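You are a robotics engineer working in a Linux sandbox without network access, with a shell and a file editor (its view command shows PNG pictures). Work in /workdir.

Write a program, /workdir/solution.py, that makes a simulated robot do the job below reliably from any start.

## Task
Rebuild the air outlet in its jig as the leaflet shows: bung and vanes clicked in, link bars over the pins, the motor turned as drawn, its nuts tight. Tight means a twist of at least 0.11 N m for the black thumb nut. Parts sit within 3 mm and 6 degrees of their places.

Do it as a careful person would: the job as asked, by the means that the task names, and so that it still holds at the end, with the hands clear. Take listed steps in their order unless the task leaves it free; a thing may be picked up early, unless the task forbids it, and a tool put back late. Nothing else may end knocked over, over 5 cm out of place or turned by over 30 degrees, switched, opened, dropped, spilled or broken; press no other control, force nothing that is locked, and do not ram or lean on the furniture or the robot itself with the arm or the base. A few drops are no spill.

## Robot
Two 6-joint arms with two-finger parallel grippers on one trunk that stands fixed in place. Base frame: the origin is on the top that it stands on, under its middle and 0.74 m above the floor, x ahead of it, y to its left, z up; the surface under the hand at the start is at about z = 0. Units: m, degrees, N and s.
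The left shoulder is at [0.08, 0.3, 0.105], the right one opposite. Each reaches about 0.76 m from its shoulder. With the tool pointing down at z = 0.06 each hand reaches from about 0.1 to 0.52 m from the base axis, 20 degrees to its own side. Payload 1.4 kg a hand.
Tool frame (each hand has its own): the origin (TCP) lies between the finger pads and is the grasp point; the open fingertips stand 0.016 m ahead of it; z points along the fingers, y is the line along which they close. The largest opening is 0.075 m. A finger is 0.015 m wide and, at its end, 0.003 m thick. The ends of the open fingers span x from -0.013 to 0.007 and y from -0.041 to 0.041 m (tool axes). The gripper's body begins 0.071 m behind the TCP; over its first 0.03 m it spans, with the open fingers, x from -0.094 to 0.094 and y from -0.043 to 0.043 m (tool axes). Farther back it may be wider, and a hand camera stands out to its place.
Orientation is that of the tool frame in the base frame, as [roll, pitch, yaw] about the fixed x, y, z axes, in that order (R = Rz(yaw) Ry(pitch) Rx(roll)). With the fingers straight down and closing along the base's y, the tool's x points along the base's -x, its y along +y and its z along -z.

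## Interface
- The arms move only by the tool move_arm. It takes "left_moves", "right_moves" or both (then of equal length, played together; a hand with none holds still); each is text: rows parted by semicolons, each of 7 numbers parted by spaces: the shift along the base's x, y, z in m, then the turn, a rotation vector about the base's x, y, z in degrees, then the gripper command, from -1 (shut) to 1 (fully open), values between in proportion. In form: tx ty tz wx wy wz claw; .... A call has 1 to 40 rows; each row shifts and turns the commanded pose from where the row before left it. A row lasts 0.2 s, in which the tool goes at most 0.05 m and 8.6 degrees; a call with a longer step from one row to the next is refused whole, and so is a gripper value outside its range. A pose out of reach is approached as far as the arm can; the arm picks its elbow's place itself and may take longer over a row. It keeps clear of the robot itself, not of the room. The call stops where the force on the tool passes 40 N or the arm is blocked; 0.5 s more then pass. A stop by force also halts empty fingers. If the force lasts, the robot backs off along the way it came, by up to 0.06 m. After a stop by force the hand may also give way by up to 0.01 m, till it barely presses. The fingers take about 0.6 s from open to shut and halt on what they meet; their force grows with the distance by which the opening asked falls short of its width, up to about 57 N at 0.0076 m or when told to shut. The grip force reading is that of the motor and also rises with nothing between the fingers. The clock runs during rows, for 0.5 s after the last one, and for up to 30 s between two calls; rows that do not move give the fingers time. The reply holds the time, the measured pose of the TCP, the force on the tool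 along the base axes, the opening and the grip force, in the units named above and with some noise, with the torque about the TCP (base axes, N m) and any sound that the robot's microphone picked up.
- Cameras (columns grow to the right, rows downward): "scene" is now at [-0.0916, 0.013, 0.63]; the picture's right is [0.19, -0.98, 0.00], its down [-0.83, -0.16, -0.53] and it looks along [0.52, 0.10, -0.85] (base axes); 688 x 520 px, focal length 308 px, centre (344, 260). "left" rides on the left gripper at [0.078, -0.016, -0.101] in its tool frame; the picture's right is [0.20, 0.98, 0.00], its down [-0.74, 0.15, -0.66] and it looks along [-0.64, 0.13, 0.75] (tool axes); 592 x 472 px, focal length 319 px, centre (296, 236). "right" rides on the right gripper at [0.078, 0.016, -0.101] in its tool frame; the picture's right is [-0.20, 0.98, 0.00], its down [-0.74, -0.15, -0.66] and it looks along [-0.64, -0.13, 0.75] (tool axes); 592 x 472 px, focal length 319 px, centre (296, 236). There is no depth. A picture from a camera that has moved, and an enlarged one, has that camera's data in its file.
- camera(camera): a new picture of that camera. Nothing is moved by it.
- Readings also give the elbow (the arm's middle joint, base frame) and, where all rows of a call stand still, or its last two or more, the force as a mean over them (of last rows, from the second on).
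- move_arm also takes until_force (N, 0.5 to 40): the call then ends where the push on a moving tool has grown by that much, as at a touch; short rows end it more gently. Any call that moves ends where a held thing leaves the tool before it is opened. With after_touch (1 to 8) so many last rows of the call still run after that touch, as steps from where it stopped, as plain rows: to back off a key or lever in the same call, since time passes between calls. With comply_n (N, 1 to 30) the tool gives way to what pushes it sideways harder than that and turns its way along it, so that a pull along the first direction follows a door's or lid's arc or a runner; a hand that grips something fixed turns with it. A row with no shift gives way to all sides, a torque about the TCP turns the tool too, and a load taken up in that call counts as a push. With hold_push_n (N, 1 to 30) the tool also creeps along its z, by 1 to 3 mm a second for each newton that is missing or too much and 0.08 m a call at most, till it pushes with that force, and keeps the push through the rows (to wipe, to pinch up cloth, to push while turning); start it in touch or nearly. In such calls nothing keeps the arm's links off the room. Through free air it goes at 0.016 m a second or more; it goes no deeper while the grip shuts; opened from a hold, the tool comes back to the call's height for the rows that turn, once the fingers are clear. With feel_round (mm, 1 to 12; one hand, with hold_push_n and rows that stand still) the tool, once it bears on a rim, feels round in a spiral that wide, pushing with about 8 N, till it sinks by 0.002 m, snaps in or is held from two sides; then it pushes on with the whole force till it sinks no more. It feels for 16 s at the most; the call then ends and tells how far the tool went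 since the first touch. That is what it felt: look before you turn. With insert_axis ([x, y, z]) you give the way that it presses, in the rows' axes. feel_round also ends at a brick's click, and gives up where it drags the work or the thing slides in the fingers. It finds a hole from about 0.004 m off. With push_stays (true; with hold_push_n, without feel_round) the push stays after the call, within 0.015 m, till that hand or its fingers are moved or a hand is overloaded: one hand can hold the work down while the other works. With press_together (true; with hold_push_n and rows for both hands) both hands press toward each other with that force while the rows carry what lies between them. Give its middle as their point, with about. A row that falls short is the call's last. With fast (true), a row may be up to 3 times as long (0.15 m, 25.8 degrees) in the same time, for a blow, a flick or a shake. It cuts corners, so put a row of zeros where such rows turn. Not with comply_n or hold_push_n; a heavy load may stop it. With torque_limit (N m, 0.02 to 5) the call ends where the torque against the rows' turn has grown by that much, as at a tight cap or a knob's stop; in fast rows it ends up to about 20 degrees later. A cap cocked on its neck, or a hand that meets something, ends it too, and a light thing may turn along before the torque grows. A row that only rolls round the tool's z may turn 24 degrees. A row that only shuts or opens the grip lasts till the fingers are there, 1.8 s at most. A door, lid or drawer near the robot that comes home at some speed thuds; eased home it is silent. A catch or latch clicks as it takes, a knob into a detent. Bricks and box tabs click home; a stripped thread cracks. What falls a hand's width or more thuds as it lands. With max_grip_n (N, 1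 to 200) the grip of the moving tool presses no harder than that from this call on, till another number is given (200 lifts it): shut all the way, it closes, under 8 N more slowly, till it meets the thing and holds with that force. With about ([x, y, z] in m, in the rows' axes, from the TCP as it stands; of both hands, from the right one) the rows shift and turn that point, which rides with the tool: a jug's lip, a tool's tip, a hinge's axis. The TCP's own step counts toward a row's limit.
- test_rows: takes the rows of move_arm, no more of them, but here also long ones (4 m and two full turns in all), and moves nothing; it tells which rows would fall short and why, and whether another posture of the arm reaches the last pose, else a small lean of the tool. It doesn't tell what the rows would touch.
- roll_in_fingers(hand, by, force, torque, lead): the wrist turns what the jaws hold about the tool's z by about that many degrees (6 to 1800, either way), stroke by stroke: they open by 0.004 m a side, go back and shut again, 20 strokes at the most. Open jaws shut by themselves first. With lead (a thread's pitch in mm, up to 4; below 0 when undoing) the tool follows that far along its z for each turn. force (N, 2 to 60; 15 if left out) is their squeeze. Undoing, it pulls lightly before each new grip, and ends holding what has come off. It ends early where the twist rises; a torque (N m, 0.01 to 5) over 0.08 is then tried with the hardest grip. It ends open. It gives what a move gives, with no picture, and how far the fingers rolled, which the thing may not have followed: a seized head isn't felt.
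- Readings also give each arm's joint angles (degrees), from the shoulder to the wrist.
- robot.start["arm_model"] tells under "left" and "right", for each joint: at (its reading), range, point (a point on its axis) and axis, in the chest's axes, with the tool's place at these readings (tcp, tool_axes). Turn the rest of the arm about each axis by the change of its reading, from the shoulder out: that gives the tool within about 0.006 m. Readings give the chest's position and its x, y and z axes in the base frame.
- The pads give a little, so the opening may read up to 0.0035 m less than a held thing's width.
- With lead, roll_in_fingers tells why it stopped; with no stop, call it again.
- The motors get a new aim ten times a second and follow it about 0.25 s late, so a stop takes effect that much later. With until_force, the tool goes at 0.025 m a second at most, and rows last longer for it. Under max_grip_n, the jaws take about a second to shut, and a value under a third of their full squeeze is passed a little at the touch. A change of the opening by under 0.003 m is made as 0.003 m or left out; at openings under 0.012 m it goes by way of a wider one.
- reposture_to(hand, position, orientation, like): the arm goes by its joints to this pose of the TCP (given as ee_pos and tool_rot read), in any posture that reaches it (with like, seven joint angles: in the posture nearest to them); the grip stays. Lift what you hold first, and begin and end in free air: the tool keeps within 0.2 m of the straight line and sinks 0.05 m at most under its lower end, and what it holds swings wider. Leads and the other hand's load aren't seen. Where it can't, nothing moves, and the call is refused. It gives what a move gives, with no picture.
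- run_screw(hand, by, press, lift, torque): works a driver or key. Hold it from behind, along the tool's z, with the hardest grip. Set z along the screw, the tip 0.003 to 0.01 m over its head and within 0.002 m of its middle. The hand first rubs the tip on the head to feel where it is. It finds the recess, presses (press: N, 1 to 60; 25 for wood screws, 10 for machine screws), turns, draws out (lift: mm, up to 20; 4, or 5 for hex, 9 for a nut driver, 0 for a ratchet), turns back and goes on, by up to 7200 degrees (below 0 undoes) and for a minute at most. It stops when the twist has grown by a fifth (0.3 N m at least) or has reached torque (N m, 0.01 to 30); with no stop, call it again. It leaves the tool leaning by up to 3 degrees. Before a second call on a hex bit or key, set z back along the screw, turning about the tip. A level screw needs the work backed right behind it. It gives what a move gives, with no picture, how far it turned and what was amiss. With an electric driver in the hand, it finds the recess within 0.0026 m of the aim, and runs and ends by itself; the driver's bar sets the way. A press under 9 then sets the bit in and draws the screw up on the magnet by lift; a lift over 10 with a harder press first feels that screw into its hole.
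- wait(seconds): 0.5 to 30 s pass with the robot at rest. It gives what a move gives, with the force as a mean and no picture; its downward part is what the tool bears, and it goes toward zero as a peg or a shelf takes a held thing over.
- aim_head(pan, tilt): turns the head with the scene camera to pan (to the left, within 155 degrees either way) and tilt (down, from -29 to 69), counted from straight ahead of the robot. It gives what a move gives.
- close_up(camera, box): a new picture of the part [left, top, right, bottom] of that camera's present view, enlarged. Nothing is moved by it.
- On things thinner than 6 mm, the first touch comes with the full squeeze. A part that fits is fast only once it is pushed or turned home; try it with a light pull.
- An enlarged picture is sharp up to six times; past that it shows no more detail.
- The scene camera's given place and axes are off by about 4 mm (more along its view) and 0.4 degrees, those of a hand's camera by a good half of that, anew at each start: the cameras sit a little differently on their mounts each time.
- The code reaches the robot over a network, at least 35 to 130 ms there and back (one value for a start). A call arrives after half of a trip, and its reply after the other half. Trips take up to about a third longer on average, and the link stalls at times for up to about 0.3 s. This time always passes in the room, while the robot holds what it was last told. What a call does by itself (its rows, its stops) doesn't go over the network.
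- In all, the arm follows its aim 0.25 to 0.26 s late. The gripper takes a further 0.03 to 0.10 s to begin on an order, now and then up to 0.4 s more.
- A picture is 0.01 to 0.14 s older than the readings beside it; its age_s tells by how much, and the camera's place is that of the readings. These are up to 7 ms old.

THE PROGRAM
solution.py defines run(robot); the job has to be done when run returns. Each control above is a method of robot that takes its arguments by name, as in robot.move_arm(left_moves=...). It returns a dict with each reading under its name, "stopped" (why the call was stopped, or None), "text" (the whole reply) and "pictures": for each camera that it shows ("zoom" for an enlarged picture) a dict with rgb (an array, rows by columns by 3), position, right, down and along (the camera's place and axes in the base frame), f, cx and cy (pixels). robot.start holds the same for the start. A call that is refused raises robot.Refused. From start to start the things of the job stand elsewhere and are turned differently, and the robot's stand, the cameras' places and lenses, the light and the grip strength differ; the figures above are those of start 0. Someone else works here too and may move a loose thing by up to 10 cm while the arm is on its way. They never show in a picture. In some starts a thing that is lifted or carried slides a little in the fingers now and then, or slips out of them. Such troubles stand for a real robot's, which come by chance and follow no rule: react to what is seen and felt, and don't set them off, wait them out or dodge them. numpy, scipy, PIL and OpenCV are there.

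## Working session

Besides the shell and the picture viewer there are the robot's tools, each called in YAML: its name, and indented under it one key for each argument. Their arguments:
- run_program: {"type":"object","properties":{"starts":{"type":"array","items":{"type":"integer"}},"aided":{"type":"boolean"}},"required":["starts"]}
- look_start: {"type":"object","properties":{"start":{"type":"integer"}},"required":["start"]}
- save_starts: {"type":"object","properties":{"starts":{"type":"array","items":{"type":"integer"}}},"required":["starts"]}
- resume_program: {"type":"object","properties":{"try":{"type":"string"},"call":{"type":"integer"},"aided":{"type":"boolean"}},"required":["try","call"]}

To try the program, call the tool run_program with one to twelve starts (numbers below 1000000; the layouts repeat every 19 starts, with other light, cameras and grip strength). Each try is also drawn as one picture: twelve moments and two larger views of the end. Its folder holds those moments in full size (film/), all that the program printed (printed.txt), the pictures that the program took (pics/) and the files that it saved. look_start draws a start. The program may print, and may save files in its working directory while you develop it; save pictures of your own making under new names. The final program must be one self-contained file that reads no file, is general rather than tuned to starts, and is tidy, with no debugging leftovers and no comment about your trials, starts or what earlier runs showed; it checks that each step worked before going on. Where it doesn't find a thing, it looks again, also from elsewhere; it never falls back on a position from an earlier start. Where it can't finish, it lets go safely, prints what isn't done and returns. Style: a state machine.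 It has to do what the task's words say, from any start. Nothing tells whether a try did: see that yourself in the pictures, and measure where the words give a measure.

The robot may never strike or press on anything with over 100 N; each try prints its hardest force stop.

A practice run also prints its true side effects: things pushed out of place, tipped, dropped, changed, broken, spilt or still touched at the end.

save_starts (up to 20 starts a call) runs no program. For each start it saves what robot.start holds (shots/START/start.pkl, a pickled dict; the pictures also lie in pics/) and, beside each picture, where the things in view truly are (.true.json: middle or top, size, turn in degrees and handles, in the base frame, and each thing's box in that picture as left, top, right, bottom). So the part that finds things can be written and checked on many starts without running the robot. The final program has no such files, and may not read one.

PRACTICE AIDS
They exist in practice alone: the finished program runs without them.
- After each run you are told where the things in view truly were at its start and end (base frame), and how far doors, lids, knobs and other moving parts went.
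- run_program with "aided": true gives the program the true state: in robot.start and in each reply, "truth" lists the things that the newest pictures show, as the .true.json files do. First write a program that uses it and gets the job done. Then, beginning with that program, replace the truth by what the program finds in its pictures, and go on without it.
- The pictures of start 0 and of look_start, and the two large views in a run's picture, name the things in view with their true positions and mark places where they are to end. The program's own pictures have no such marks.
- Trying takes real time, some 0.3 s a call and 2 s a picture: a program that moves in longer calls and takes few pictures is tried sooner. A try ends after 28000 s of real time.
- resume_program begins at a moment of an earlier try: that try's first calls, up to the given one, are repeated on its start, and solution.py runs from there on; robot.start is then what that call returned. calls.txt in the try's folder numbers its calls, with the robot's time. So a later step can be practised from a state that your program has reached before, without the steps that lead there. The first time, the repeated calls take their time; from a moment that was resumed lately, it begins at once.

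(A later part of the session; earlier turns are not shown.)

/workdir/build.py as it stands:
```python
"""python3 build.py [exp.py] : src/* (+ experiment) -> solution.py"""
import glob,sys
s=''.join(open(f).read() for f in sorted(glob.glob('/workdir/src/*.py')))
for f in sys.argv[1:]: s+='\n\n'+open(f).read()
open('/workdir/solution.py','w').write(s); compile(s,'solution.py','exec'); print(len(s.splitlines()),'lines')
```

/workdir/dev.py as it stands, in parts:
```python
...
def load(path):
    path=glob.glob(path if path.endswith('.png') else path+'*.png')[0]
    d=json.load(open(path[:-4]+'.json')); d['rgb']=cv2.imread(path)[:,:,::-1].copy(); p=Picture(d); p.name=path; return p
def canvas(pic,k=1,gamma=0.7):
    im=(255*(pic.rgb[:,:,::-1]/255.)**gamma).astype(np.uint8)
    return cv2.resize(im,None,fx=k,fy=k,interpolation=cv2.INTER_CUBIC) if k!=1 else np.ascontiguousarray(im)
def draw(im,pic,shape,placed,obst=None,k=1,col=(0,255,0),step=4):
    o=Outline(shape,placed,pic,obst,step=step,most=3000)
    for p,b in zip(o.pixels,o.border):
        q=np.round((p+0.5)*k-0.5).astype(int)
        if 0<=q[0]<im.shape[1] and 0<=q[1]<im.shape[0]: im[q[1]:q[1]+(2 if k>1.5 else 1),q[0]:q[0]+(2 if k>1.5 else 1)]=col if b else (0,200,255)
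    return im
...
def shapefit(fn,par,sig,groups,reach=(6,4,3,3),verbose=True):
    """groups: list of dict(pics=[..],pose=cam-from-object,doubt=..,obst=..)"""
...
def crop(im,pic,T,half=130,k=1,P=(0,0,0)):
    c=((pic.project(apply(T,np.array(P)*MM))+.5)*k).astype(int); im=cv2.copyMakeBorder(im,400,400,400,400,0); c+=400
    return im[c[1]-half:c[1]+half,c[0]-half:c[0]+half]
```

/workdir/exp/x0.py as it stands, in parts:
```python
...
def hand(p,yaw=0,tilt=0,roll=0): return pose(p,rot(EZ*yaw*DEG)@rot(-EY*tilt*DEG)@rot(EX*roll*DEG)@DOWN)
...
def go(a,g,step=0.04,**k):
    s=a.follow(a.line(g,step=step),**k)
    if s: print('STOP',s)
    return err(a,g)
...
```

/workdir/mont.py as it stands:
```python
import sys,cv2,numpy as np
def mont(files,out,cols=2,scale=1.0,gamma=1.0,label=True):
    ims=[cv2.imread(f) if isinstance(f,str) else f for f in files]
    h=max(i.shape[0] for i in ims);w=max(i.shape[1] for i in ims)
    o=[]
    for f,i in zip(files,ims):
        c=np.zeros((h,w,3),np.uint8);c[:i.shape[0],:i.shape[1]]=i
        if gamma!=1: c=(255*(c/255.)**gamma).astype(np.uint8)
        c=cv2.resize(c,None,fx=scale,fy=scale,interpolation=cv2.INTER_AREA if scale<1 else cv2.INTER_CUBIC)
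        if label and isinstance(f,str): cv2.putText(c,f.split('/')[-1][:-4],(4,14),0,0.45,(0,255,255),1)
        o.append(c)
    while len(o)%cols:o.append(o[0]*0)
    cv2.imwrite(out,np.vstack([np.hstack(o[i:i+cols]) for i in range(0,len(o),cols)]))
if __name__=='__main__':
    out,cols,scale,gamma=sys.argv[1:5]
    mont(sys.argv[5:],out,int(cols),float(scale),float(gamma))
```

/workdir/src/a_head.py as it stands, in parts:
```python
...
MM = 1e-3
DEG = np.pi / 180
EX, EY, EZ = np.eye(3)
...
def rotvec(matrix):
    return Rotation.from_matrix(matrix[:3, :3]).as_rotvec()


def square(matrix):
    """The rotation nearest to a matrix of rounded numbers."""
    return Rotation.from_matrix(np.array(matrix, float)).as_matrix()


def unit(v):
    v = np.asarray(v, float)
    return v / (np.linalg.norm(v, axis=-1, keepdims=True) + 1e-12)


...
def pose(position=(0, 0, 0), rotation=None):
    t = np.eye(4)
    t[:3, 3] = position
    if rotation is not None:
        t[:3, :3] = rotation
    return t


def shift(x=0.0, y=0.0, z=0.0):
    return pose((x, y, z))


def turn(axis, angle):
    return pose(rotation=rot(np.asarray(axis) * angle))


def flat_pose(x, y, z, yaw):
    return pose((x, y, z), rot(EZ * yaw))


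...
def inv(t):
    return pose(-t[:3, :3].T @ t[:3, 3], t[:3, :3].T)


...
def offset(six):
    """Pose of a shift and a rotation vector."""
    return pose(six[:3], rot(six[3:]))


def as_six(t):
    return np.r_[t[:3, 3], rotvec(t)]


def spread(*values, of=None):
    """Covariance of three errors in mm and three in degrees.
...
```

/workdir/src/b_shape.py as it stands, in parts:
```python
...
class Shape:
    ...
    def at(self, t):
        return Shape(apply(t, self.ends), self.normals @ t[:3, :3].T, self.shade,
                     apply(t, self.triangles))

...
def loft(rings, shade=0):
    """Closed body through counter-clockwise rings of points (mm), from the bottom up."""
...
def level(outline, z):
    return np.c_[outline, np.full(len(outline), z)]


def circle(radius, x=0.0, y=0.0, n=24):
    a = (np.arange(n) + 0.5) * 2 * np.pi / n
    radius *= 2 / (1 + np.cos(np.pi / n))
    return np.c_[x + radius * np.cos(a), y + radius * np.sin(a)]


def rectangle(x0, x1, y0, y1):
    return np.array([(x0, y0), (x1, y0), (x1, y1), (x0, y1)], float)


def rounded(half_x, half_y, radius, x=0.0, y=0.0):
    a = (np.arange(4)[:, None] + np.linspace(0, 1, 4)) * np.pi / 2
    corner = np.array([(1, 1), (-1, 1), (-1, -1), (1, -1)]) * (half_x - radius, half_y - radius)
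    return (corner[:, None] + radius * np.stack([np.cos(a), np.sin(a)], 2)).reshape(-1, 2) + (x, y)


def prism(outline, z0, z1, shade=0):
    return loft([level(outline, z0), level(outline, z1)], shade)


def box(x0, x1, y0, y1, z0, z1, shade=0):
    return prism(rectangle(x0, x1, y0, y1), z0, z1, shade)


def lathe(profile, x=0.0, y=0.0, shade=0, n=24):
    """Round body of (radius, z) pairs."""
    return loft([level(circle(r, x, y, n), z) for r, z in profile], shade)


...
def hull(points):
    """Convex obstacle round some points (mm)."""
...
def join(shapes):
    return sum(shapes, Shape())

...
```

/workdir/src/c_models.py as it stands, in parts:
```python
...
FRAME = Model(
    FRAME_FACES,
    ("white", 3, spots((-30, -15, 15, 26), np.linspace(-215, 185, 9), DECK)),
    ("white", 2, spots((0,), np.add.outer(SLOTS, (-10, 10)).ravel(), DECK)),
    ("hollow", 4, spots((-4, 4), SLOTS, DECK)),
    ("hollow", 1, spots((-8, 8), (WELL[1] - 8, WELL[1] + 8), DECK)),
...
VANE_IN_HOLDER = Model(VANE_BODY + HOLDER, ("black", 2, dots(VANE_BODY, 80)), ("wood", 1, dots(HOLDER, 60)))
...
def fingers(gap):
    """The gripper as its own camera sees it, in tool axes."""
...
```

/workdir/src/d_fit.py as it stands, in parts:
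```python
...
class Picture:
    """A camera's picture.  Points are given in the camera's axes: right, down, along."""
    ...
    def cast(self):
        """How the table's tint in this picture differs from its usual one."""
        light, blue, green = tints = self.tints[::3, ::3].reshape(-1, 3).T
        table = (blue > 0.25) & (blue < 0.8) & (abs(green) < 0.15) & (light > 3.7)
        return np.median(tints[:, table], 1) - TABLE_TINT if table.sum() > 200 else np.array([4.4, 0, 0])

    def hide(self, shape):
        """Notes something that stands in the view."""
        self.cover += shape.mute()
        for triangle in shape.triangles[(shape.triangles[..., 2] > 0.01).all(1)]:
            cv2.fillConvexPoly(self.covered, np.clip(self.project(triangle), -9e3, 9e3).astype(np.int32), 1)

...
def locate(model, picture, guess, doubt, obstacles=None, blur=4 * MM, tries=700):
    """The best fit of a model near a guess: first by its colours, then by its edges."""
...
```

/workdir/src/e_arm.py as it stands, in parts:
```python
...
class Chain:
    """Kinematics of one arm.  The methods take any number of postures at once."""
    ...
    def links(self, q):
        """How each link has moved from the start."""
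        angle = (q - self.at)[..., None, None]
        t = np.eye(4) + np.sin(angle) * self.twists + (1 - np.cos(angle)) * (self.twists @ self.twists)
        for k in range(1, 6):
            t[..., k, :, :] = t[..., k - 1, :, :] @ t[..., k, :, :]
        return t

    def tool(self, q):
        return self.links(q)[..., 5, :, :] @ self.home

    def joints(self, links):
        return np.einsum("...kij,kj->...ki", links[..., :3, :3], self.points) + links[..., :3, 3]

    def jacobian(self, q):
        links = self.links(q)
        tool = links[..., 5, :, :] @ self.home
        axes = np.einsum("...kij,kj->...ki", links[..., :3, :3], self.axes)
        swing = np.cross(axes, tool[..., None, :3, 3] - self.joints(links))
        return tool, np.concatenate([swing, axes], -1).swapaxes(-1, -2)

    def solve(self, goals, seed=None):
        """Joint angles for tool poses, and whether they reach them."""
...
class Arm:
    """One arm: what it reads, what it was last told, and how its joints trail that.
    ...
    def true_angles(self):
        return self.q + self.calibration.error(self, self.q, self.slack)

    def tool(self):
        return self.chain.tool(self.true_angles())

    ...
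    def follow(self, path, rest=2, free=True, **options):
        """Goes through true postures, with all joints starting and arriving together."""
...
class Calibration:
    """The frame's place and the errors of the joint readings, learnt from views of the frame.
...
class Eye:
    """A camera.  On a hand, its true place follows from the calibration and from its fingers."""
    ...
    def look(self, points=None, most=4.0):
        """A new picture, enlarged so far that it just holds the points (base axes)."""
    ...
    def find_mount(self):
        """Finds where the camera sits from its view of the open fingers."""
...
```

View /workdir/tmp/a.png

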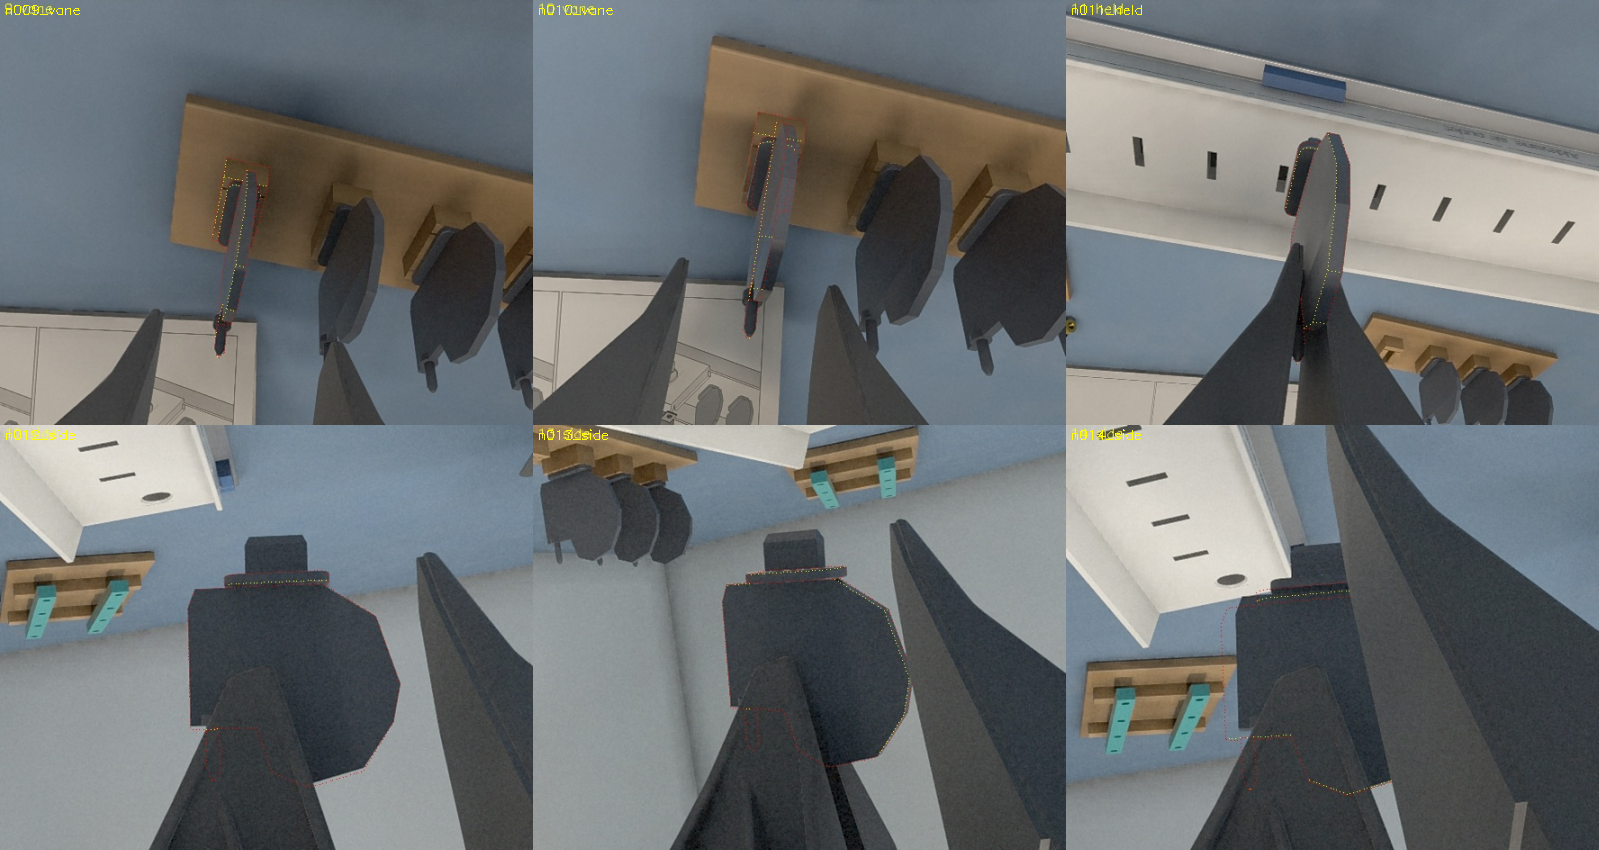

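View /workdir/tmp/b.png

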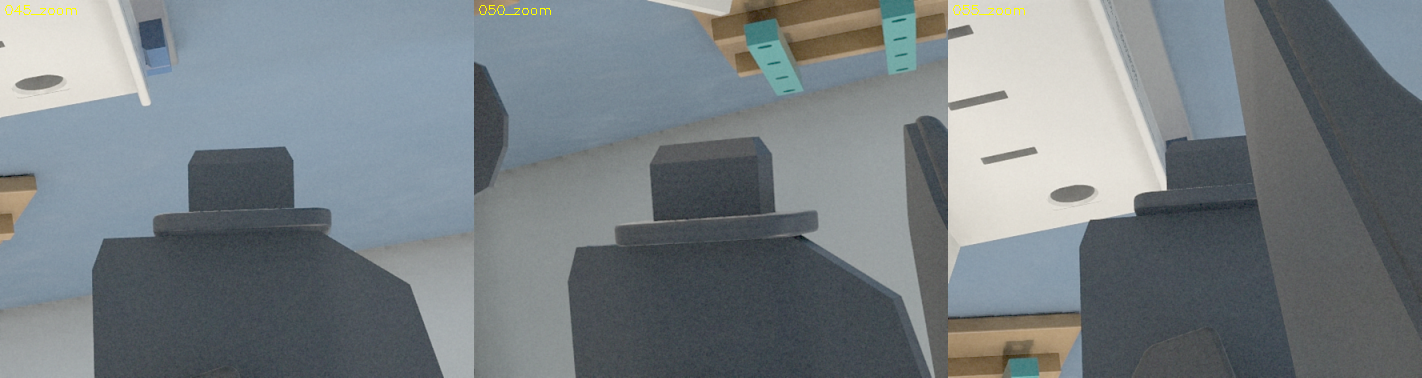

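```bash
cd /workdir
sed -i 's/stiff=np.diag(1\/np.r_\[S,np.concatenate(\[g\[.doubt.\] for g in groups\])\]\*\*2)/stiff=np.linalg.inv(__import__("scipy.linalg").linalg.block_diag(np.diag(S**2.),*[g["doubt"] for g in groups]))/' dev.py
cat > fit_vane.py <<'EOF'
from dev import *
UP=turn(EX,90*DEG)
def vane(p,holder):
    o=np.array([(p['x%d'%i],p['z%d'%i]) for i in range(11)])
    s=prism(o,-p['t'],p['t']).at(UP)
    s+=prism(rounded(p['cx'],p['cy'],p['cr']),0,p['cz'])
    s+=lathe([(p['pr'],p['z2']),(p['pr'],p['pz1']),(p['pr2'],p['pz'])],p['px'],n=12)
    s+=lathe([(p['br'],p['bz']),(p['br'],p['bz1'])],p['px'],n=12)
    if holder: s+=box(-p['hx'],p['hx'],-p['hy'],p['hy'],-12,0)
    else: s+=loft([level(rectangle(-p['tx']+c,p['tx']-c,-p['ty']+c,p['ty']-c),-z) for c,z in((p['tc'],p['tz']),(0,p['tz1']),(0,0))])
    return s
vp={}
for i,(x,z) in enumerate([(22, 3), (24.2, 8), (24.4, 40.8), (6.6, 40.7), (2.7, 53), (-7.1, 57.2),(-21.4, 53.1), (-29.6, 40.6), (-31.6, 30.5), (-25.9, 12.1), (-12.1, 2.8)]): vp['x%d'%i]=x;vp['z%d'%i]=z
vp.update(t=1.9,cx=13.5,cy=6,cr=3,cz=3,pr=1.8,pz1=52,pr2=0.5,pz=54.7,px=18.6,br=3.4,bz=38,bz1=41,hx=13.9,hy=8,tx=8,ty=2,tc=1,tz=10,tz1=8)
D=spread(5,5,5,3,3,3); gs=[]
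for par,g in [pickle.load(open('tmp/parts.pkl','rb'))['v']]:
    for x in g: gs.append(dict(pics=[load(x['pics'][0].name)],pose=x['pose']@shift(.0036),doubt=D,arg=(1,)))
R='runs/010_start0/'
fin=hull([(x,y,z) for x,z in((-12,22),(12,22),(32,45),(32,90),(-22,90)) for y in(-8,8)])
for n,k in((12,44),(13,49)):
    T=pickle.load(open(R+'side%d.pkl'%n,'rb')); gs.append(dict(pics=[load(R+'pics/%03d'%k),load(R+'pics/%03d'%(k+1))],pose=T,doubt=D,arg=(0,),obst=fin.at(T)))
for k,ys in((30,(0,1,2)),(33,(1,2))):
    p=load(R+'pics/%03d'%k); p.tints-=np.float32([4.32,-.09,0]); T=locate(VANE_IN_HOLDER,p,inv(p.pose)@flat_pose(.4676,.162,.02,-5*DEG)@shift(0,.04,0),spread(10,10,6,3,3,3),tries=3000).pose
    for y in ys: gs.append(dict(pics=[p],pose=T@shift(0,.04*(y-1),0),doubt=D,arg=(1,),obst=vane(vp,1).at(T@shift(0,.04*(y-2),0)) if y>1 else None))
par=shapefit(vane,vp,{'*':1,'cr':.3,'tz':.05},gs,reach=(10,8,6,4,3,3,3))
ims=[]
for g in gs:
    p=g['pics'][-1]; k=min(2.6,4.2*g['pose'][2,3]*1000/p.f); ims.append(crop(draw(canvas(p,k,.5),p,vane(par,*g['arg']),g['pose'],g.get('obst'),step=3,k=k,col=(0,0,255)),p,g['pose'],190,k,(0,0,20)))
mont(ims,'tmp/a.png',4,1); pickle.dump((par,gs),open('tmp/vane.pkl','wb'))
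EOF
python3 fit_vane.py
cat > t1.py <<'EOF'
from dev import *
s=pickle.load(open('shots/0/start.pkl','rb')); F=flat_pose(.318,.055,0,0)
for h,m in(('right',[80.98,18.22,-105.17]),('left',[75.25,-14.29,-98.93])):
    c=Chain(s,h); e=Picture(s['pictures'][h]); M0=inv(c.home)@e.pose; M=M0.copy(); M[:3,3]=np.array(m)*MM
    for f in sorted(glob.glob('runs/010_start0/pics/*%s.png'%h))[1:]:
        p=load(f); p.tints-=np.float32(e.cast()); p.hide(fingers(.075).at(inv(M))); q=c.solve(p.pose@inv(M0))[0]
        fit=locate(FRAME,p,inv(p.pose)@F,spread(8,8,8,3,3,3),None,10*MM,4000)
        T=F@inv(fit.pose)@inv(M); qt=c.solve(T,q)[0]; print(h,'%.2f'%fit.support,q/DEG,(qt-q)/DEG,(T-c.tool(q))[:3,3]*1000)
EOF
python3 t1.py
```

```text
rms 0.42 inl 0.66 x0=21.88(0.14) z0=3.18(0.06) x1=23.89(0.10) z1=8.02(0.29) x2=24.21(0.15) z2=40.49(0.17) x3=6.52(0.20) z3=40.36(0.18) x4=2.65(0.22) z4=52.57(0.21) x5=-7.16(0.22) z5=56.62(0.18) x6=-21.25(0.19) z6=52.49(0.18) x7=-29.45(0.21) z7=40.27(0.33) x8=-31.55(0.14) z8=29.97(0.26) x9=-25.70(0.10) z9=11.99(0.08) x10=-10.84(0.14) z10=2.44(0.07) t=1.63(0.02) cx=13.77(0.07) cy=5.98(0.05) cr=2.97(0.17) cz=2.97(0.03) pr=1.82(0.04) pz1=51.58(0.32) pr2=0.25(0.18) pz=54.25(0.26) px=18.41(0.14) br=3.40(0.08) bz=40.29(0.20) bz1=40.43(0.17) hx=13.79(0.06) hy=7.97(0.05) tx=8.25(0.04) ty=2.26(0.07) tc=1.17(0.09) tz=10.23(0.04) tz1=7.79(0.16)
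right 0.99 [43.36  0.07 93.9  77.55 94.19 22.82] [ 0.76 -1.23  1.05 -1.43 -0.89  1.33] [-3.9   6.03  0.81]
right 1.00 [50.14 30.42 67.84 82.51 90.88 39.92] [ 0.57 -1.7   2.94 -3.38 -0.5   1.27] [-2.61  6.06 -2.57]
right 1.00 [ 21.37   1.61  92.34  78.95  79.45 -47.64] [ 0.4  -1.62  1.51 -1.94 -0.76  0.73] [-0.92  4.55  0.77]
right 0.93 [ 47.86   7.15  94.39  68.61 107.5   56.61] [ 0.95 -1.29  1.61 -1.8  -0.5   1.61] [-4.41  6.28 -0.27]
left 1.00 [ 21.74 -13.54 105.02  78.4   90.     1.54] [ 1.26 -2.8   1.41 -2.16 -1.32 -0.39] [-1.93 -7.88  3.08]
left 1.00 [38.33 13.41 92.67 78.05 91.08 29.42] [ 1.55 -3.23  3.8  -4.76 -1.01 -0.01] [-4.84 -9.55 -2.54]
left 1.00 [ -1.46  -0.43  93.93  84.26  77.16 -68.96] [-0.43 -3.66  3.17 -3.35 -1.52 -2.41] [ 1.02 -1.96  1.59]
left 0.99 [ 30.44  -8.9  111.3   65.81 104.02  41.24] [ 1.49 -3.21  2.29 -2.58 -1.17 -0.13] [-4.7  -8.64  2.65]
```

View /workdir/tmp/a.png

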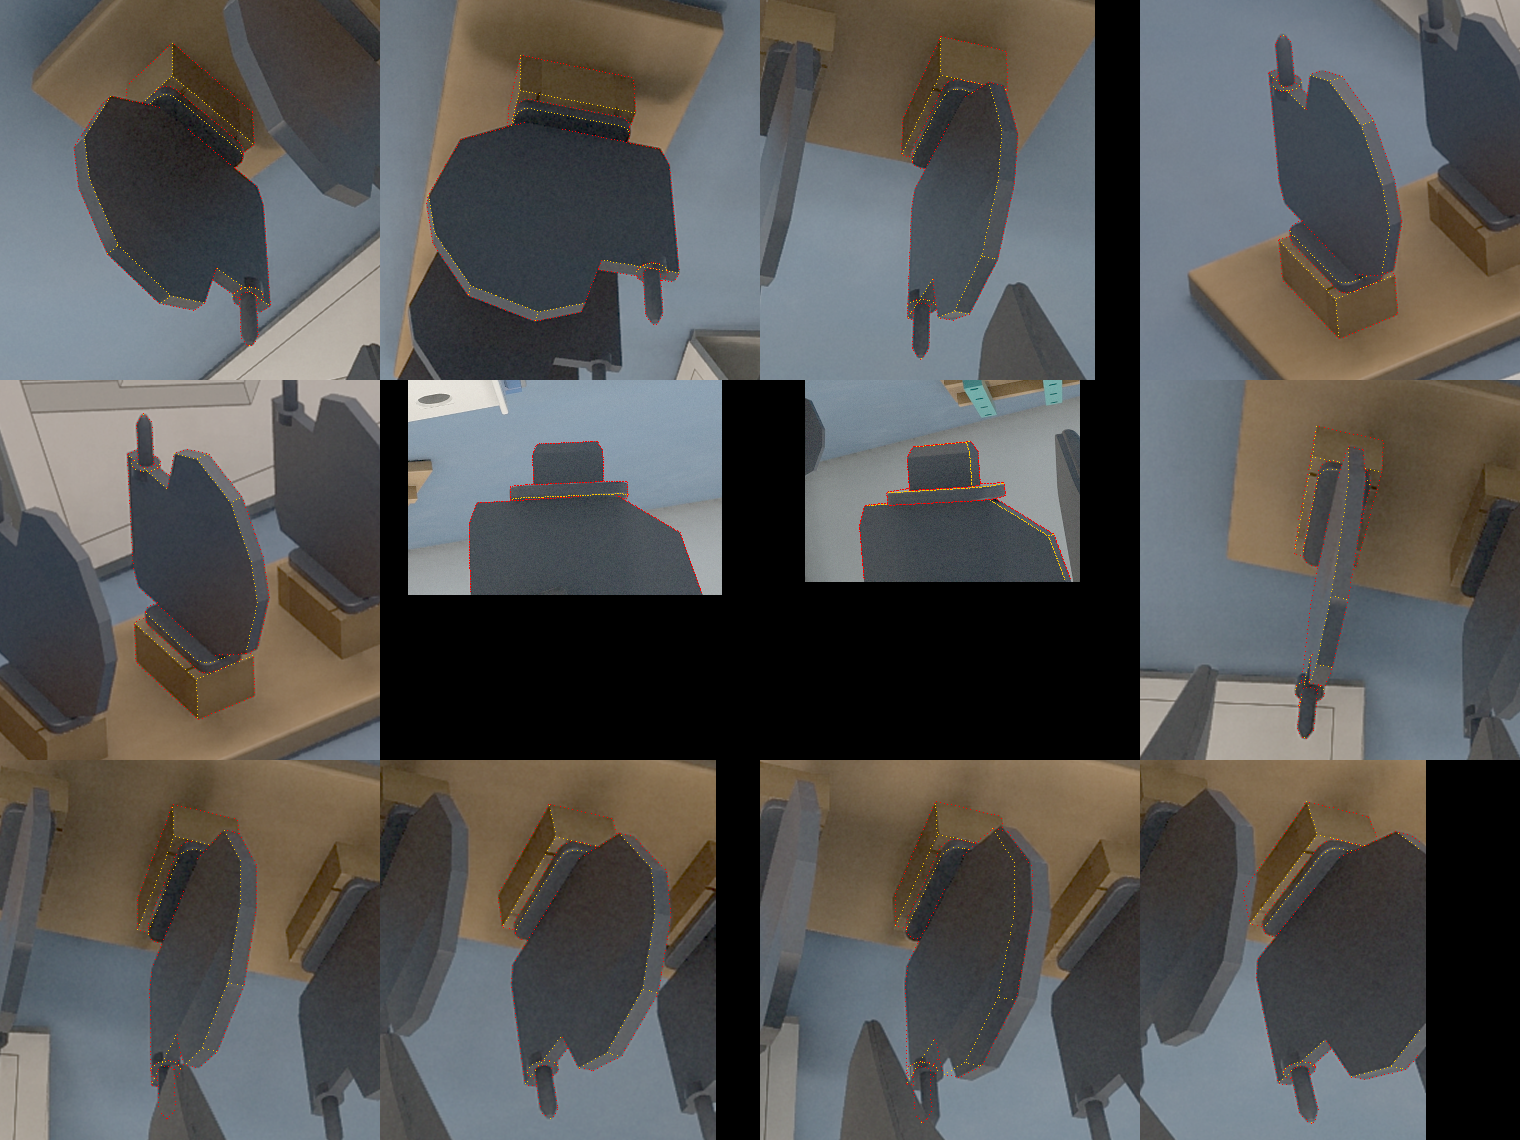

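```bash
cd /workdir
cat > exp/e3.py <<'EOF'
def run(robot):
    y0=[.105,-.095][robot.start['left_ee_pos'][1]<.26]
    print(robot.start['left_ee_pos'],y0)
    F=flat_pose(.318,y0,0,0); cal=Calibration(); A={h:Arm(robot,h,cal) for h in('left','right')}; E={h:Eye(robot,h,A[h]) for h in A}
    rng=np.random.default_rng(0); log=[]
    def jgo(a,q):
        q0=a.true_angles(); n=int(np.abs(q-q0).max()/(7*DEG))+2; path=q0+(q-q0)*(np.arange(1,n+1)/n)[:,None]
        T=a.chain.tool(path)
        if T[:,2,3].min()<.115 or T[:,0,3].max()>.43: return False
        a.follow(path,rest=3); return True
    def park(a,s): jgo(a,a.chain.solve(hand([.25,.36*s,.17],10*s,15))[0])
    for h,s in (('right',-1),('left',1)):
        a=A[h]; t=a.tool(); go(a,hand([.33,t[1,3],.17],0,15)); park(a,s)
    for h,s in (('right',-1),('left',1)):
        a,e=A[h],E[h]; print('mount',e.find_mount(),e.mount[:3,3]*1000); n=0
        for _ in range(3000):
            T=hand([0,0,0],rng.uniform(-85,85),rng.uniform(-5,35),rng.uniform(-20,20)); C=T@e.mount
            d=C[:3,:3]@unit([0,-.3,1]); T[:3,3]=np.array([.318,y0+rng.uniform(-.15,.15),.02])-d*rng.uniform(.2,.33)-C[:3,3]
            q,ok=a.chain.solve(T); 
            if not ok or T[2,3]<.125 or T[0,3]>.42 or T[1,3]*s<-.08 or np.hypot(T[0,3]-.06,T[1,3]-.3*s)<.2 or T[0,3]<.2 or q[2]<35*DEG or q[3]>84*DEG or abs(q[5])>110*DEG or not jgo(a,q): continue
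            p=e.look(); f=locate(FRAME,p,inv(p.pose)@F,spread(8,8,8,3,3,3),None,10*MM,4000)
            log.append((h,a.q,a.slack,e.mount,f.pose,f.covariance,f.support,f.count)); n+=1
            if n==22: break
        print([round(l[6],2) for l in log[-n:]]); park(a,s)
    pickle.dump((robot.start,F,log),open('views.pkl','wb'))
EOF
python3 -c "
import pickle
for i in (10,12): print(pickle.load(open('shots/%d/start.pkl'%i,'rb'))['left_ee_pos'])"; python3 build.py exp/x0.py exp/e3.py; python3 mock.py 12 | cut -c1-150
```

```text
[0.3989, 0.2918, 0.1174]
[0.3999, 0.2912, 0.1146]
893 lines
[0.3999, 0.2912, 0.1146] 0.105
mount True [ 78.24  16.13 -96.47]
[np.float64(0.14), np.float64(0.08), np.float64(0.13), np.float64(0.14), np.float64(0.09), np.float64(0.09), np.float64(0.13), np.float64(0.21), np.fl
mount True [ 78.02 -15.89 -99.98]
[np.float64(0.13), np.float64(0.16), np.float64(0.14), np.float64(0.16), np.float64(0.16), np.float64(0.09), np.float64(0.21), np.float64(0.18), np.fl
```

```bash
cd /workdir && sed -i "s/robot.start\['left_ee_pos'\]\[1\]<.26/robot.start['left_ee_pos'][2]<.116/; s/print(\[round(l\[6\],2) for l in log\[-n:\]\])/print(np.array([l[6] for l in log[-n:]]))/" exp/e3.py; python3 build.py exp/x0.py exp/e3.py
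```

```text
893 lines
```

run_program:
  starts: [10,12]

```text
start 10: the program ran to its end; ended at 187 s after 96 calls; force stops 0; side effects: none; picture: runs/011_start10/film.png
truly, at the start (base frame, m): link bar middle [0.187, 0.46, 0.021], turned -118.0 degrees; link bar middle [0.231, 0.437, 0.021], turned -118.0 degrees; swing motor middle [0.166, -0.253, 0.011], turned 0.0 degrees; air vane middle [0.424, 0.373, 0.042], turned -87.0 degrees; air vane middle [0.426, 0.333, 0.042], turned -87.0 degrees; air vane middle [0.428, 0.293, 0.042], turned -87.0 degrees; air vane middle [0.431, 0.253, 0.042], turned -87.0 degrees; air vane middle [0.454, 0.018, 0.042], turned -83.0 degrees; air vane middle [0.459, -0.022, 0.042], turned -83.0 degrees; air vane middle [0.463, -0.062, 0.042], turned -83.0 degrees; air vane middle [0.468, -0.101, 0.042], turned -83.0 degrees; black thumb nut middle [0.451, -0.284, 0.017], turned 102.0 degrees; black thumb nut middle [0.551, -0.093, 0.009], turned -78.0 degrees; vane board middle [0.431, 0.313, 0.01], turned -87.0 degrees; motor board middle [0.396, -0.285, 0.01], turned -86.0 degrees; outlet frame middle [0.318, 0.105, 0.022], turned -90.0 degrees
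truly, at the end (base frame, m): link bar middle [0.187, 0.46, 0.021], turned -118.0 degrees; link bar middle [0.231, 0.437, 0.021], turned -118.0 degrees; swing motor middle [0.166, -0.253, 0.011], turned 0.0 degrees; air vane middle [0.424, 0.373, 0.042], turned -87.0 degrees; air vane middle [0.426, 0.333, 0.042], turned -87.0 degrees; air vane middle [0.428, 0.293, 0.042], turned -87.0 degrees; air vane middle [0.431, 0.253, 0.042], turned -87.0 degrees; air vane middle [0.454, 0.018, 0.042], turned -83.0 degrees; air vane middle [0.459, -0.022, 0.042], turned -83.0 degrees; air vane middle [0.463, -0.062, 0.042], turned -83.0 degrees; air vane middle [0.468, -0.101, 0.042], turned -83.0 degrees; black thumb nut middle [0.451, -0.284, 0.017], turned 102.0 degrees; black thumb nut middle [0.551, -0.093, 0.009], turned -78.0 degrees; drain bung middle [0.216, -0.36, 0.013], turned 107.0 degrees; link board middle [0.209, 0.448, 0.009], turned -118.0 degrees; motor board middle [0.396, -0.285, 0.01], turned -86.0 degrees
[0.3989, 0.2918, 0.1174] 0.105
mount True [ 74.82  15.98 -98.99]
[1.   0.98 0.83 0.98 0.99 0.99 1.   0.99 0.99 0.99 1.   0.98 0.99 0.98 0.97 0.99 0.99 1.   0.96 0.96 0.99 1.  ]
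mount True [ 75.39 -14.98 -97.76]
[1.   1.   1.   1.   1.   0.98 1.   0.98 1.   1.   0.99 1.   1.   0.99 1.   0.99 0.99 0.99 1.   1.   0.94 0.99]

start 12: the program ran to its end; ended at 180 s after 96 calls; force stops 0; side effects: none; picture: runs/011_start12/film.png
truly, at the start (base frame, m): link bar middle [0.425, 0.285, 0.021], turned -92.0 degrees; link bar middle [0.475, 0.283, 0.021], turned -92.0 degrees; air vane middle [0.439, 0.122, 0.042], turned -85.0 degrees; air vane middle [0.443, 0.082, 0.042], turned -85.0 degrees; air vane middle [0.446, 0.042, 0.042], turned -85.0 degrees; air vane middle [0.45, 0.002, 0.042], turned -85.0 degrees; air vane middle [0.408, -0.183, 0.042], turned -79.0 degrees; air vane middle [0.416, -0.223, 0.042], turned -79.0 degrees; air vane middle [0.424, -0.262, 0.042], turned -79.0 degrees; air vane middle [0.431, -0.301, 0.042], turned -79.0 degrees; black thumb nut middle [0.204, -0.027, 0.009], turned 156.0 degrees; black thumb nut middle [0.52, -0.494, 0.009], turned 166.0 degrees; link board middle [0.45, 0.284, 0.009], turned -92.0 degrees; vane board middle [0.424, -0.242, 0.01], turned -79.0 degrees; motor board middle [0.343, -0.47, 0.01], turned -90.0 degrees; outlet frame middle [0.318, -0.095, 0.022], turned -90.0 degrees
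truly, at the end (base frame, m): link bar middle [0.425, 0.285, 0.021], turned -92.0 degrees; link bar middle [0.475, 0.283, 0.021], turned -92.0 degrees; air vane middle [0.439, 0.122, 0.042], turned -85.0 degrees; air vane middle [0.443, 0.082, 0.042], turned -85.0 degrees; air vane middle [0.446, 0.042, 0.042], turned -85.0 degrees; air vane middle [0.45, 0.002, 0.042], turned -85.0 degrees; air vane middle [0.408, -0.183, 0.042], turned -79.0 degrees; air vane middle [0.416, -0.223, 0.042], turned -79.0 degrees; air vane middle [0.424, -0.262, 0.042], turned -79.0 degrees; air vane middle [0.431, -0.301, 0.042], turned -79.0 degrees; black thumb nut middle [0.204, -0.027, 0.009], turned 156.0 degrees; black thumb nut middle [0.52, -0.494, 0.009], turned 166.0 degrees; motor board middle [0.343, -0.47, 0.01], turned -90.0 degrees; vane board middle [0.424, -0.242, 0.01], turned -79.0 degrees; link board middle [0.45, 0.284, 0.009], turned -92.0 degrees; outlet frame middle [0.318, -0.095, 0.022], turned -90.0 degrees
[0.3999, 0.2912, 0.1146] -0.095
mount True [ 78.03  15.69 -96.93]
[0.99 0.99 0.99 0.97 0.99 1.   0.91 1.   0.98 1.   0.99 0.99 0.99 0.99 1.   0.95 1.   0.99 1.   0.99 1.   0.99]
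mount True [ 77.96 -15.85 -99.96]
[0.98 0.98 0.99 0.99 0.99 0.98 1.   0.99 0.99 0.97 1.   0.99 0.99 1.   0.98 0.98 0.99 1.   1.   0.97 1.   1.  ]
```

```bash
cd /workdir && cat > t1.py <<'EOF'
from dev import *
from scipy.optimize import least_squares
import sys
def feats(c,q,sl):
    lev=c.jacobian(q)[1][2]; L=c.links(q); J=c.joints(L)
    return dict(off=np.ones(6),sag=lev,play=sl,lin=q-c.at,sin=np.sin(q),cos=np.cos(q),s2=np.sin(2*q),c2=np.cos(2*q))
def runfit(c,F,log,js,ex,show=False):
    fe=[feats(c,l[1],l[2]) for l in log]; n=6*len(js)
    def res(x):
        e={k:x[n+6*i:n+6*i+6] for i,k in enumerate(ex)}; z=np.zeros(6); o=[]
        for l,f in zip(log,fe):
            q=l[1]+sum(f[k]*x[6*i:6*i+6] for i,k in enumerate(js))
            C=c.tool(q)@offset(e.get('tool',z))@l[3]; Z=l[4].copy()
            r=as_six(inv(C)@F@offset(e.get('frame',z)*([1,1,0,0,0,1] if 'frame' in e else 1))@offset(e.get('base',z))@inv(Z)); o.append(r*np.r_[[1000]*3,[3/DEG]*3])
        return np.r_[np.ravel(o),x*3]
    r=least_squares(res,np.zeros(n+6*len(ex))); R=r.fun[:6*len(log)].reshape(-1,6)
    print(js,ex,'rms',np.sqrt((R**2).mean(0))/[1,1,1,3,3,3])
    if show:
        for i,k in enumerate(js): print('    ',k,r.x[6*i:6*i+6]/DEG)
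        for i,k in enumerate(ex): print('    ',k,r.x[n+6*i:n+6*i+6]*np.r_[[1000]*3,[1/DEG]*3])
for st in (10,12):
  s,F,log=pickle.load(open('runs/011_start%d/views.pkl'%st,'rb'))
  for h in ('right','left'):
    c=Chain(s,h); lg=[l for l in log if l[0]==h and l[6]>.9]; print(st,h)
    if st==10 and h=='right':
        runfit(c,F,lg,['off','sag','play'],['frame']); runfit(c,F,lg,['off','sag','play','sin','cos'],['frame'],1); runfit(c,F,lg,['off','sag','play'],['base'],0)
    runfit(c,F,lg,['off','sag','play'],['base','tool'],1)
EOF
python3 t1.py
```

```text
10 right
['off', 'sag', 'play'] ['frame'] rms [0.61 0.81 0.38 0.19 0.13 0.18]
['off', 'sag', 'play', 'sin', 'cos'] ['frame'] rms [0.51 0.71 0.3  0.16 0.11 0.19]
     off [-0.91  1.19 -1.86  2.96 -2.58  1.23]
     sag [-0.    3.93 -6.92  4.16  3.96 -4.29]
     play [-0.23 -0.07 -0.1  -0.07 -0.19 -0.19]
     sin [ 1.8   1.28  0.24 -1.17  4.76  0.34]
     cos [ 0.98 -0.06 -0.04 -0.49  0.5   0.07]
     frame [-9.84  0.41  0.    0.    0.    0.68]
['off', 'sag', 'play'] ['base'] rms [0.63 0.73 0.34 0.18 0.14 0.17]
['off', 'sag', 'play'] ['base', 'tool'] rms [0.54 0.7  0.31 0.16 0.14 0.16]
     off [ 0.19 -0.51  1.42  0.7   1.93  0.74]
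     sag [-0.   -0.82  0.78  0.03  0.17  2.05]
     play [-0.22 -0.05 -0.06 -0.03 -0.16 -0.1 ]
     base [-4.29 -3.19  1.09  0.26  0.06 -0.24]
     tool [ 0.22  0.15 -2.72 -0.02  0.18  0.74]
10 left
['off', 'sag', 'play'] ['base', 'tool'] rms [0.92 1.14 0.5  0.25 0.18 0.2 ]
     off [-0.31  0.8  -1.05  4.33 -1.25  0.18]
     sag [ 0.    0.43  1.95 -4.69 -2.69 -7.68]
     play [-0.19 -0.08 -0.13 -0.15 -0.13 -0.07]
     base [-13.33  -2.82   5.48  -0.22   1.1   -0.12]
     tool [ 0.66 -0.32  1.59 -0.08  0.22 -0.18]
12 right
['off', 'sag', 'play'] ['base', 'tool'] rms [0.7  1.03 0.38 0.2  0.13 0.19]
     off [ 0.14  0.12  1.3   0.13  1.42 -0.55]
     sag [ 0.    0.02 -1.01 -3.1  -0.81  5.48]
     play [-0.18 -0.07 -0.06 -0.05 -0.2  -0.11]
     base [-6.58 -2.19 -7.66  0.14  0.17 -0.18]
     tool [ 0.93  0.38  1.92  0.17 -0.03 -0.55]
12 left
['off', 'sag', 'play'] ['base', 'tool'] rms [0.52 0.44 0.25 0.1  0.11 0.11]
     off [-0.12  0.73 -0.05 -1.15 -1.32  0.73]
     sag [ 0.   -0.31  0.05 -4.55 -3.07  4.01]
     play [-0.27 -0.1  -0.07 -0.05 -0.18 -0.09]
     base [ 1.26 -5.22 -3.89 -0.46  1.09 -0.07]
     tool [ 1.04 -0.37  2.42 -0.17  0.3  -0.73]
```

```bash
cd /workdir && cat > t1.py <<'EOF'
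from dev import *
im=np.full((4*190,6*260,3),255,np.uint8); row=0
for st in (10,12):
  s,F,log=pickle.load(open('runs/011_start%d/views.pkl'%st,'rb'))
  for h in ('right','left'):
    c=Chain(s,h); lg=[l for l in log if l[0]==h and l[6]>.9]
    Q=np.array([l[1] for l in lg]); S=np.array([l[2] for l in lg])
    E=np.array([c.solve(F@inv(l[4])@inv(l[3]),l[1])[0] for l in lg])-Q+S*np.array([.19,.07,.07,.07,.16,.08])*DEG
    print(st,h,E.mean(0)/DEG,E.std(0)/DEG)
    for j in range(6):
        x=(Q[:,j]-Q[:,j].min())/np.ptp(Q[:,j])*230+15+260*j; y=row*190+95-(E[:,j]-E[:,j].mean())/DEG*60
        cv2.rectangle(im,(260*j,row*190),(260*j+259,row*190+189),(0,0,0)); cv2.putText(im,'j%d %d..%d'%(j+1,Q[:,j].min()/DEG,Q[:,j].max()/DEG),(260*j+3,row*190+12),0,.4,(0,0,0))
        for a,b,sl in zip(x,y,S[:,j]): cv2.circle(im,(int(a),int(b)),3,(255,0,0) if sl>0 else (0,0,255),-1)
    row+=1
cv2.imwrite('tmp/a.png',im)
EOF
python3 t1.py
```

```text
10 right [-0.01  1.24 -1.03  1.72  1.92  0.99] [0.16 0.47 0.87 0.62 0.22 0.17]
10 left [-1.44  1.34 -0.27  1.87 -0.63 -0.74] [0.51 0.45 0.57 0.44 0.5  0.52]
12 right [ 0.05  1.49 -1.16  1.49  1.71 -1.34] [0.47 0.36 0.52 0.39 0.28 0.52]
12 left [ 0.68 -0.45  1.11 -0.81  0.13  1.92] [0.12 0.33 0.48 0.47 0.24 0.22]
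```

View /workdir/tmp/a.png

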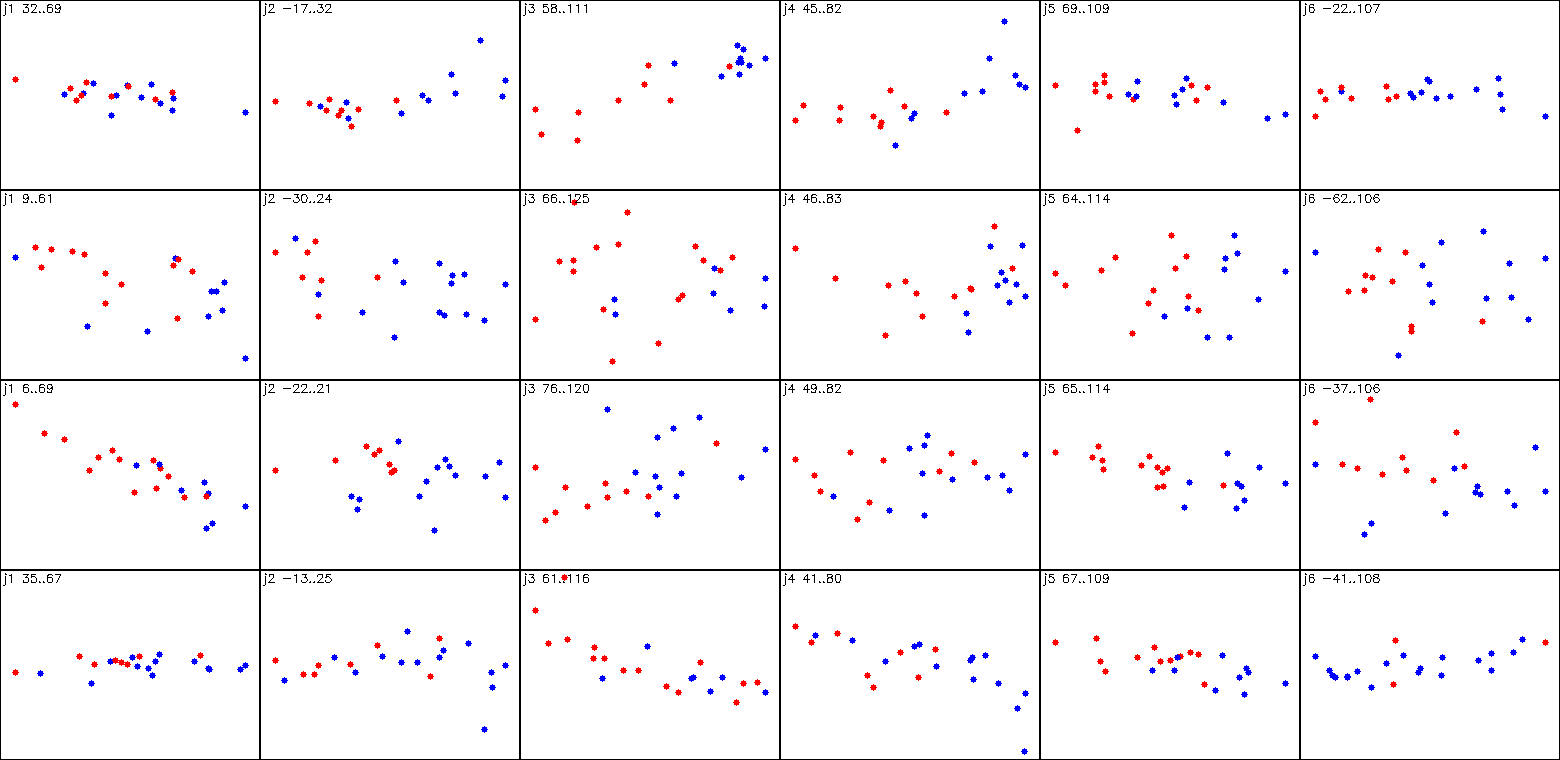

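```bash
cd /workdir && cat > t1.py <<'EOF'
from dev import *
from scipy.optimize import minimize
sets=[]
def sk(v): return np.cross(np.eye(3),v)
for st in (10,12):
  s,F,log=pickle.load(open('runs/011_start%d/views.pkl'%st,'rb'))
  for h in ('right','left'):
    c=Chain(s,h); lg=[l for l in log if l[0]==h and l[6]>.9]
    Q=np.array([l[1] for l in lg]); S=np.array([l[2] for l in lg]); TT=np.array([F@inv(l[4])@inv(l[3]) for l in lg])
    Q=Q+(np.array([c.solve(T,q)[0] for T,q in zip(TT,Q)])-Q).mean(0)
    T,J=c.jacobian(Q); y=np.array([np.r_[a[:3,3]-b[:3,3],rotvec(a@inv(b))] for a,b in zip(TT,T)])
    L=c.links(Q); P=c.joints(L); n=len(Q); tr=[];ro=[]; N=np.zeros((6*n,6*n))
    for i in range(n):
        Rs=[np.eye(3)]+list(L[i,:,:3,:3]); Ps=[c.points[0]]+list(P[i]); p=T[i,:3,3]
        tr.append(np.hstack([np.vstack([R,0*R]) for R in Rs])); ro.append(np.hstack([np.vstack([-sk(p-x)@R,R]) for R,x in zip(Rs,Ps)]))
        A=np.eye(6); A[:3,3:]=-sk(p-F[:3,3]); N[6*i:6*i+6,6*i:6*i+6]=A@lg[i][5]@A.T
    JJ=J.reshape(-1,6); K=lambda A:A@A.T
    W=(np.abs(Q[:,None]-Q[None])**2).sum(2); X=((T[:,None,:3,3]-T[None,:,:3,3])**2).sum(2)
    ks=dict(off=K(JJ)*DEG**2,sag=K((J*J[:,2:3]).reshape(-1,6))*DEG**2,tr=K(np.vstack(tr))*MM**2,ro=K(np.vstack(ro))*DEG**2,N=N,
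      white=K(JJ)*np.kron(np.eye(n),np.ones((6,6)))*DEG**2,play=K((J*S[:,None]).reshape(-1,6))*DEG**2)
    for l in (30,60,120): ks['gp%d'%l]=K(JJ)*np.kron(np.exp(-W/2/(l*DEG)**2),np.ones((6,6)))*DEG**2
    for l in (15,50): ks['own%d'%l]=sum(np.outer(JJ[:,j],JJ[:,j])*np.kron(np.exp(-(Q[:,None,j]-Q[None,:,j])**2/2/(l*DEG)**2),np.ones((6,6))) for j in range(6))*DEG**2
    ks['xyz']=np.kron(np.exp(-X/2/.2**2),np.diag([1,1,1,0,0,0]))*MM**2
    ks['tool']=K(np.vstack(tr)[:,-3:])*MM**2; ks['base']=K(np.vstack(tr)[:,:3])*MM**2
    y=y+(J@(S*np.array([.19,.07,.07,.07,.16,.08])*DEG)[...,None])[...,0]
    sets.append((y.ravel(),ks))
def go(names):
    def tot(x,ks): return 9*ks['off']+sum(np.exp(2*a)*ks[k] for a,k in zip(x,names))
    def nll(x):
        o=0
        for y,ks in sets: K=tot(x,ks); o+=y@np.linalg.solve(K,y)/2+np.linalg.slogdet(K)[1]/2
        return o
    r=minimize(nll,np.full(len(names),-.5),method='L-BFGS-B',bounds=[(-5,3)]*len(names)); e=[]
    for y,ks in sets:
        Ki=np.linalg.inv(tot(r.x,ks)); a=Ki@y
        e+=[np.linalg.solve(Ki[i:i+6,i:i+6],a[i:i+6]) for i in range(0,len(y),6)]
    print('%.0f'%r.fun,' '.join('%s=%.2f'%(k,np.exp(a)) for k,a in zip(names,r.x)),'LOO',np.sqrt(np.mean(np.square(e),0))*np.r_[[1000]*3,[1/DEG]*3])
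b=['N','white','play']
for e in (['sag'],['sag','tr','ro'],['gp60'],['own15','own50'],['sag','tr','ro','gp30','gp60','gp120','own15','own50','xyz','tool','base']): go(b+e)
EOF
python3 t1.py
```

```text
-2785 N=0.64 white=0.16 play=0.06 sag=4.24 LOO [1.22 1.45 0.79 0.28 0.39 0.16]
-3174 N=0.37 white=0.04 play=0.01 sag=1.00 tr=2.59 ro=0.27 LOO [0.8  0.45 0.5  0.12 0.3  0.1 ]
-2989 N=0.43 white=0.02 play=0.03 gp60=0.37 LOO [0.91 0.76 0.57 0.14 0.32 0.14]
-2803 N=0.67 white=0.14 play=0.04 own15=0.12 own50=0.37 LOO [1.18 1.16 0.84 0.27 0.38 0.23]
-3221 N=0.37 white=0.03 play=0.02 sag=1.27 tr=0.03 ro=0.26 gp30=0.01 gp60=0.04 gp120=0.01 own15=0.01 own50=0.01 xyz=0.26 tool=0.55 base=5.20 LOO [0.79 0.41 0.47 0.11 0.31 0.1 ]
```

```bash
cd /workdir && python3 - <<'EOF'
s=open('t1.py').read()
s=s.replace("    y=y+(J@","    for k in range(7): ks['r%d'%k]=K(np.vstack(ro)[:,3*k:3*k+3])*DEG**2\n    y=y+(J@")
s=s[:s.index("for e in (['sag']")]+"for e in (['sag','base','tool']+['r%d'%k for k in range(7)],['sag','base','tool','r0'],['sag','base','tool','r0','r6'],['sag','base','r0','r6','gp60']): go(b+e)"
open('t1.py','w').write(s)
EOF
python3 t1.py
```

```text
-3240 N=0.38 white=0.04 play=0.02 sag=1.50 base=5.56 tool=0.56 r0=0.61 r1=0.08 r2=0.05 r3=0.01 r4=0.01 r5=0.01 r6=0.20 LOO [0.77 0.39 0.53 0.11 0.31 0.1 ]
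-3160 N=0.49 white=0.04 play=0.02 sag=1.19 base=5.72 tool=0.92 r0=0.67 LOO [0.81 0.44 0.57 0.16 0.33 0.1 ]
-3240 N=0.39 white=0.04 play=0.02 sag=1.58 base=5.60 tool=0.55 r0=0.63 r6=0.20 LOO [0.77 0.39 0.54 0.12 0.31 0.1 ]
-3229 N=0.40 white=0.03 play=0.02 sag=1.80 base=5.41 r0=0.64 r6=0.18 gp60=0.05 LOO [0.75 0.4  0.51 0.12 0.31 0.1 ]
```

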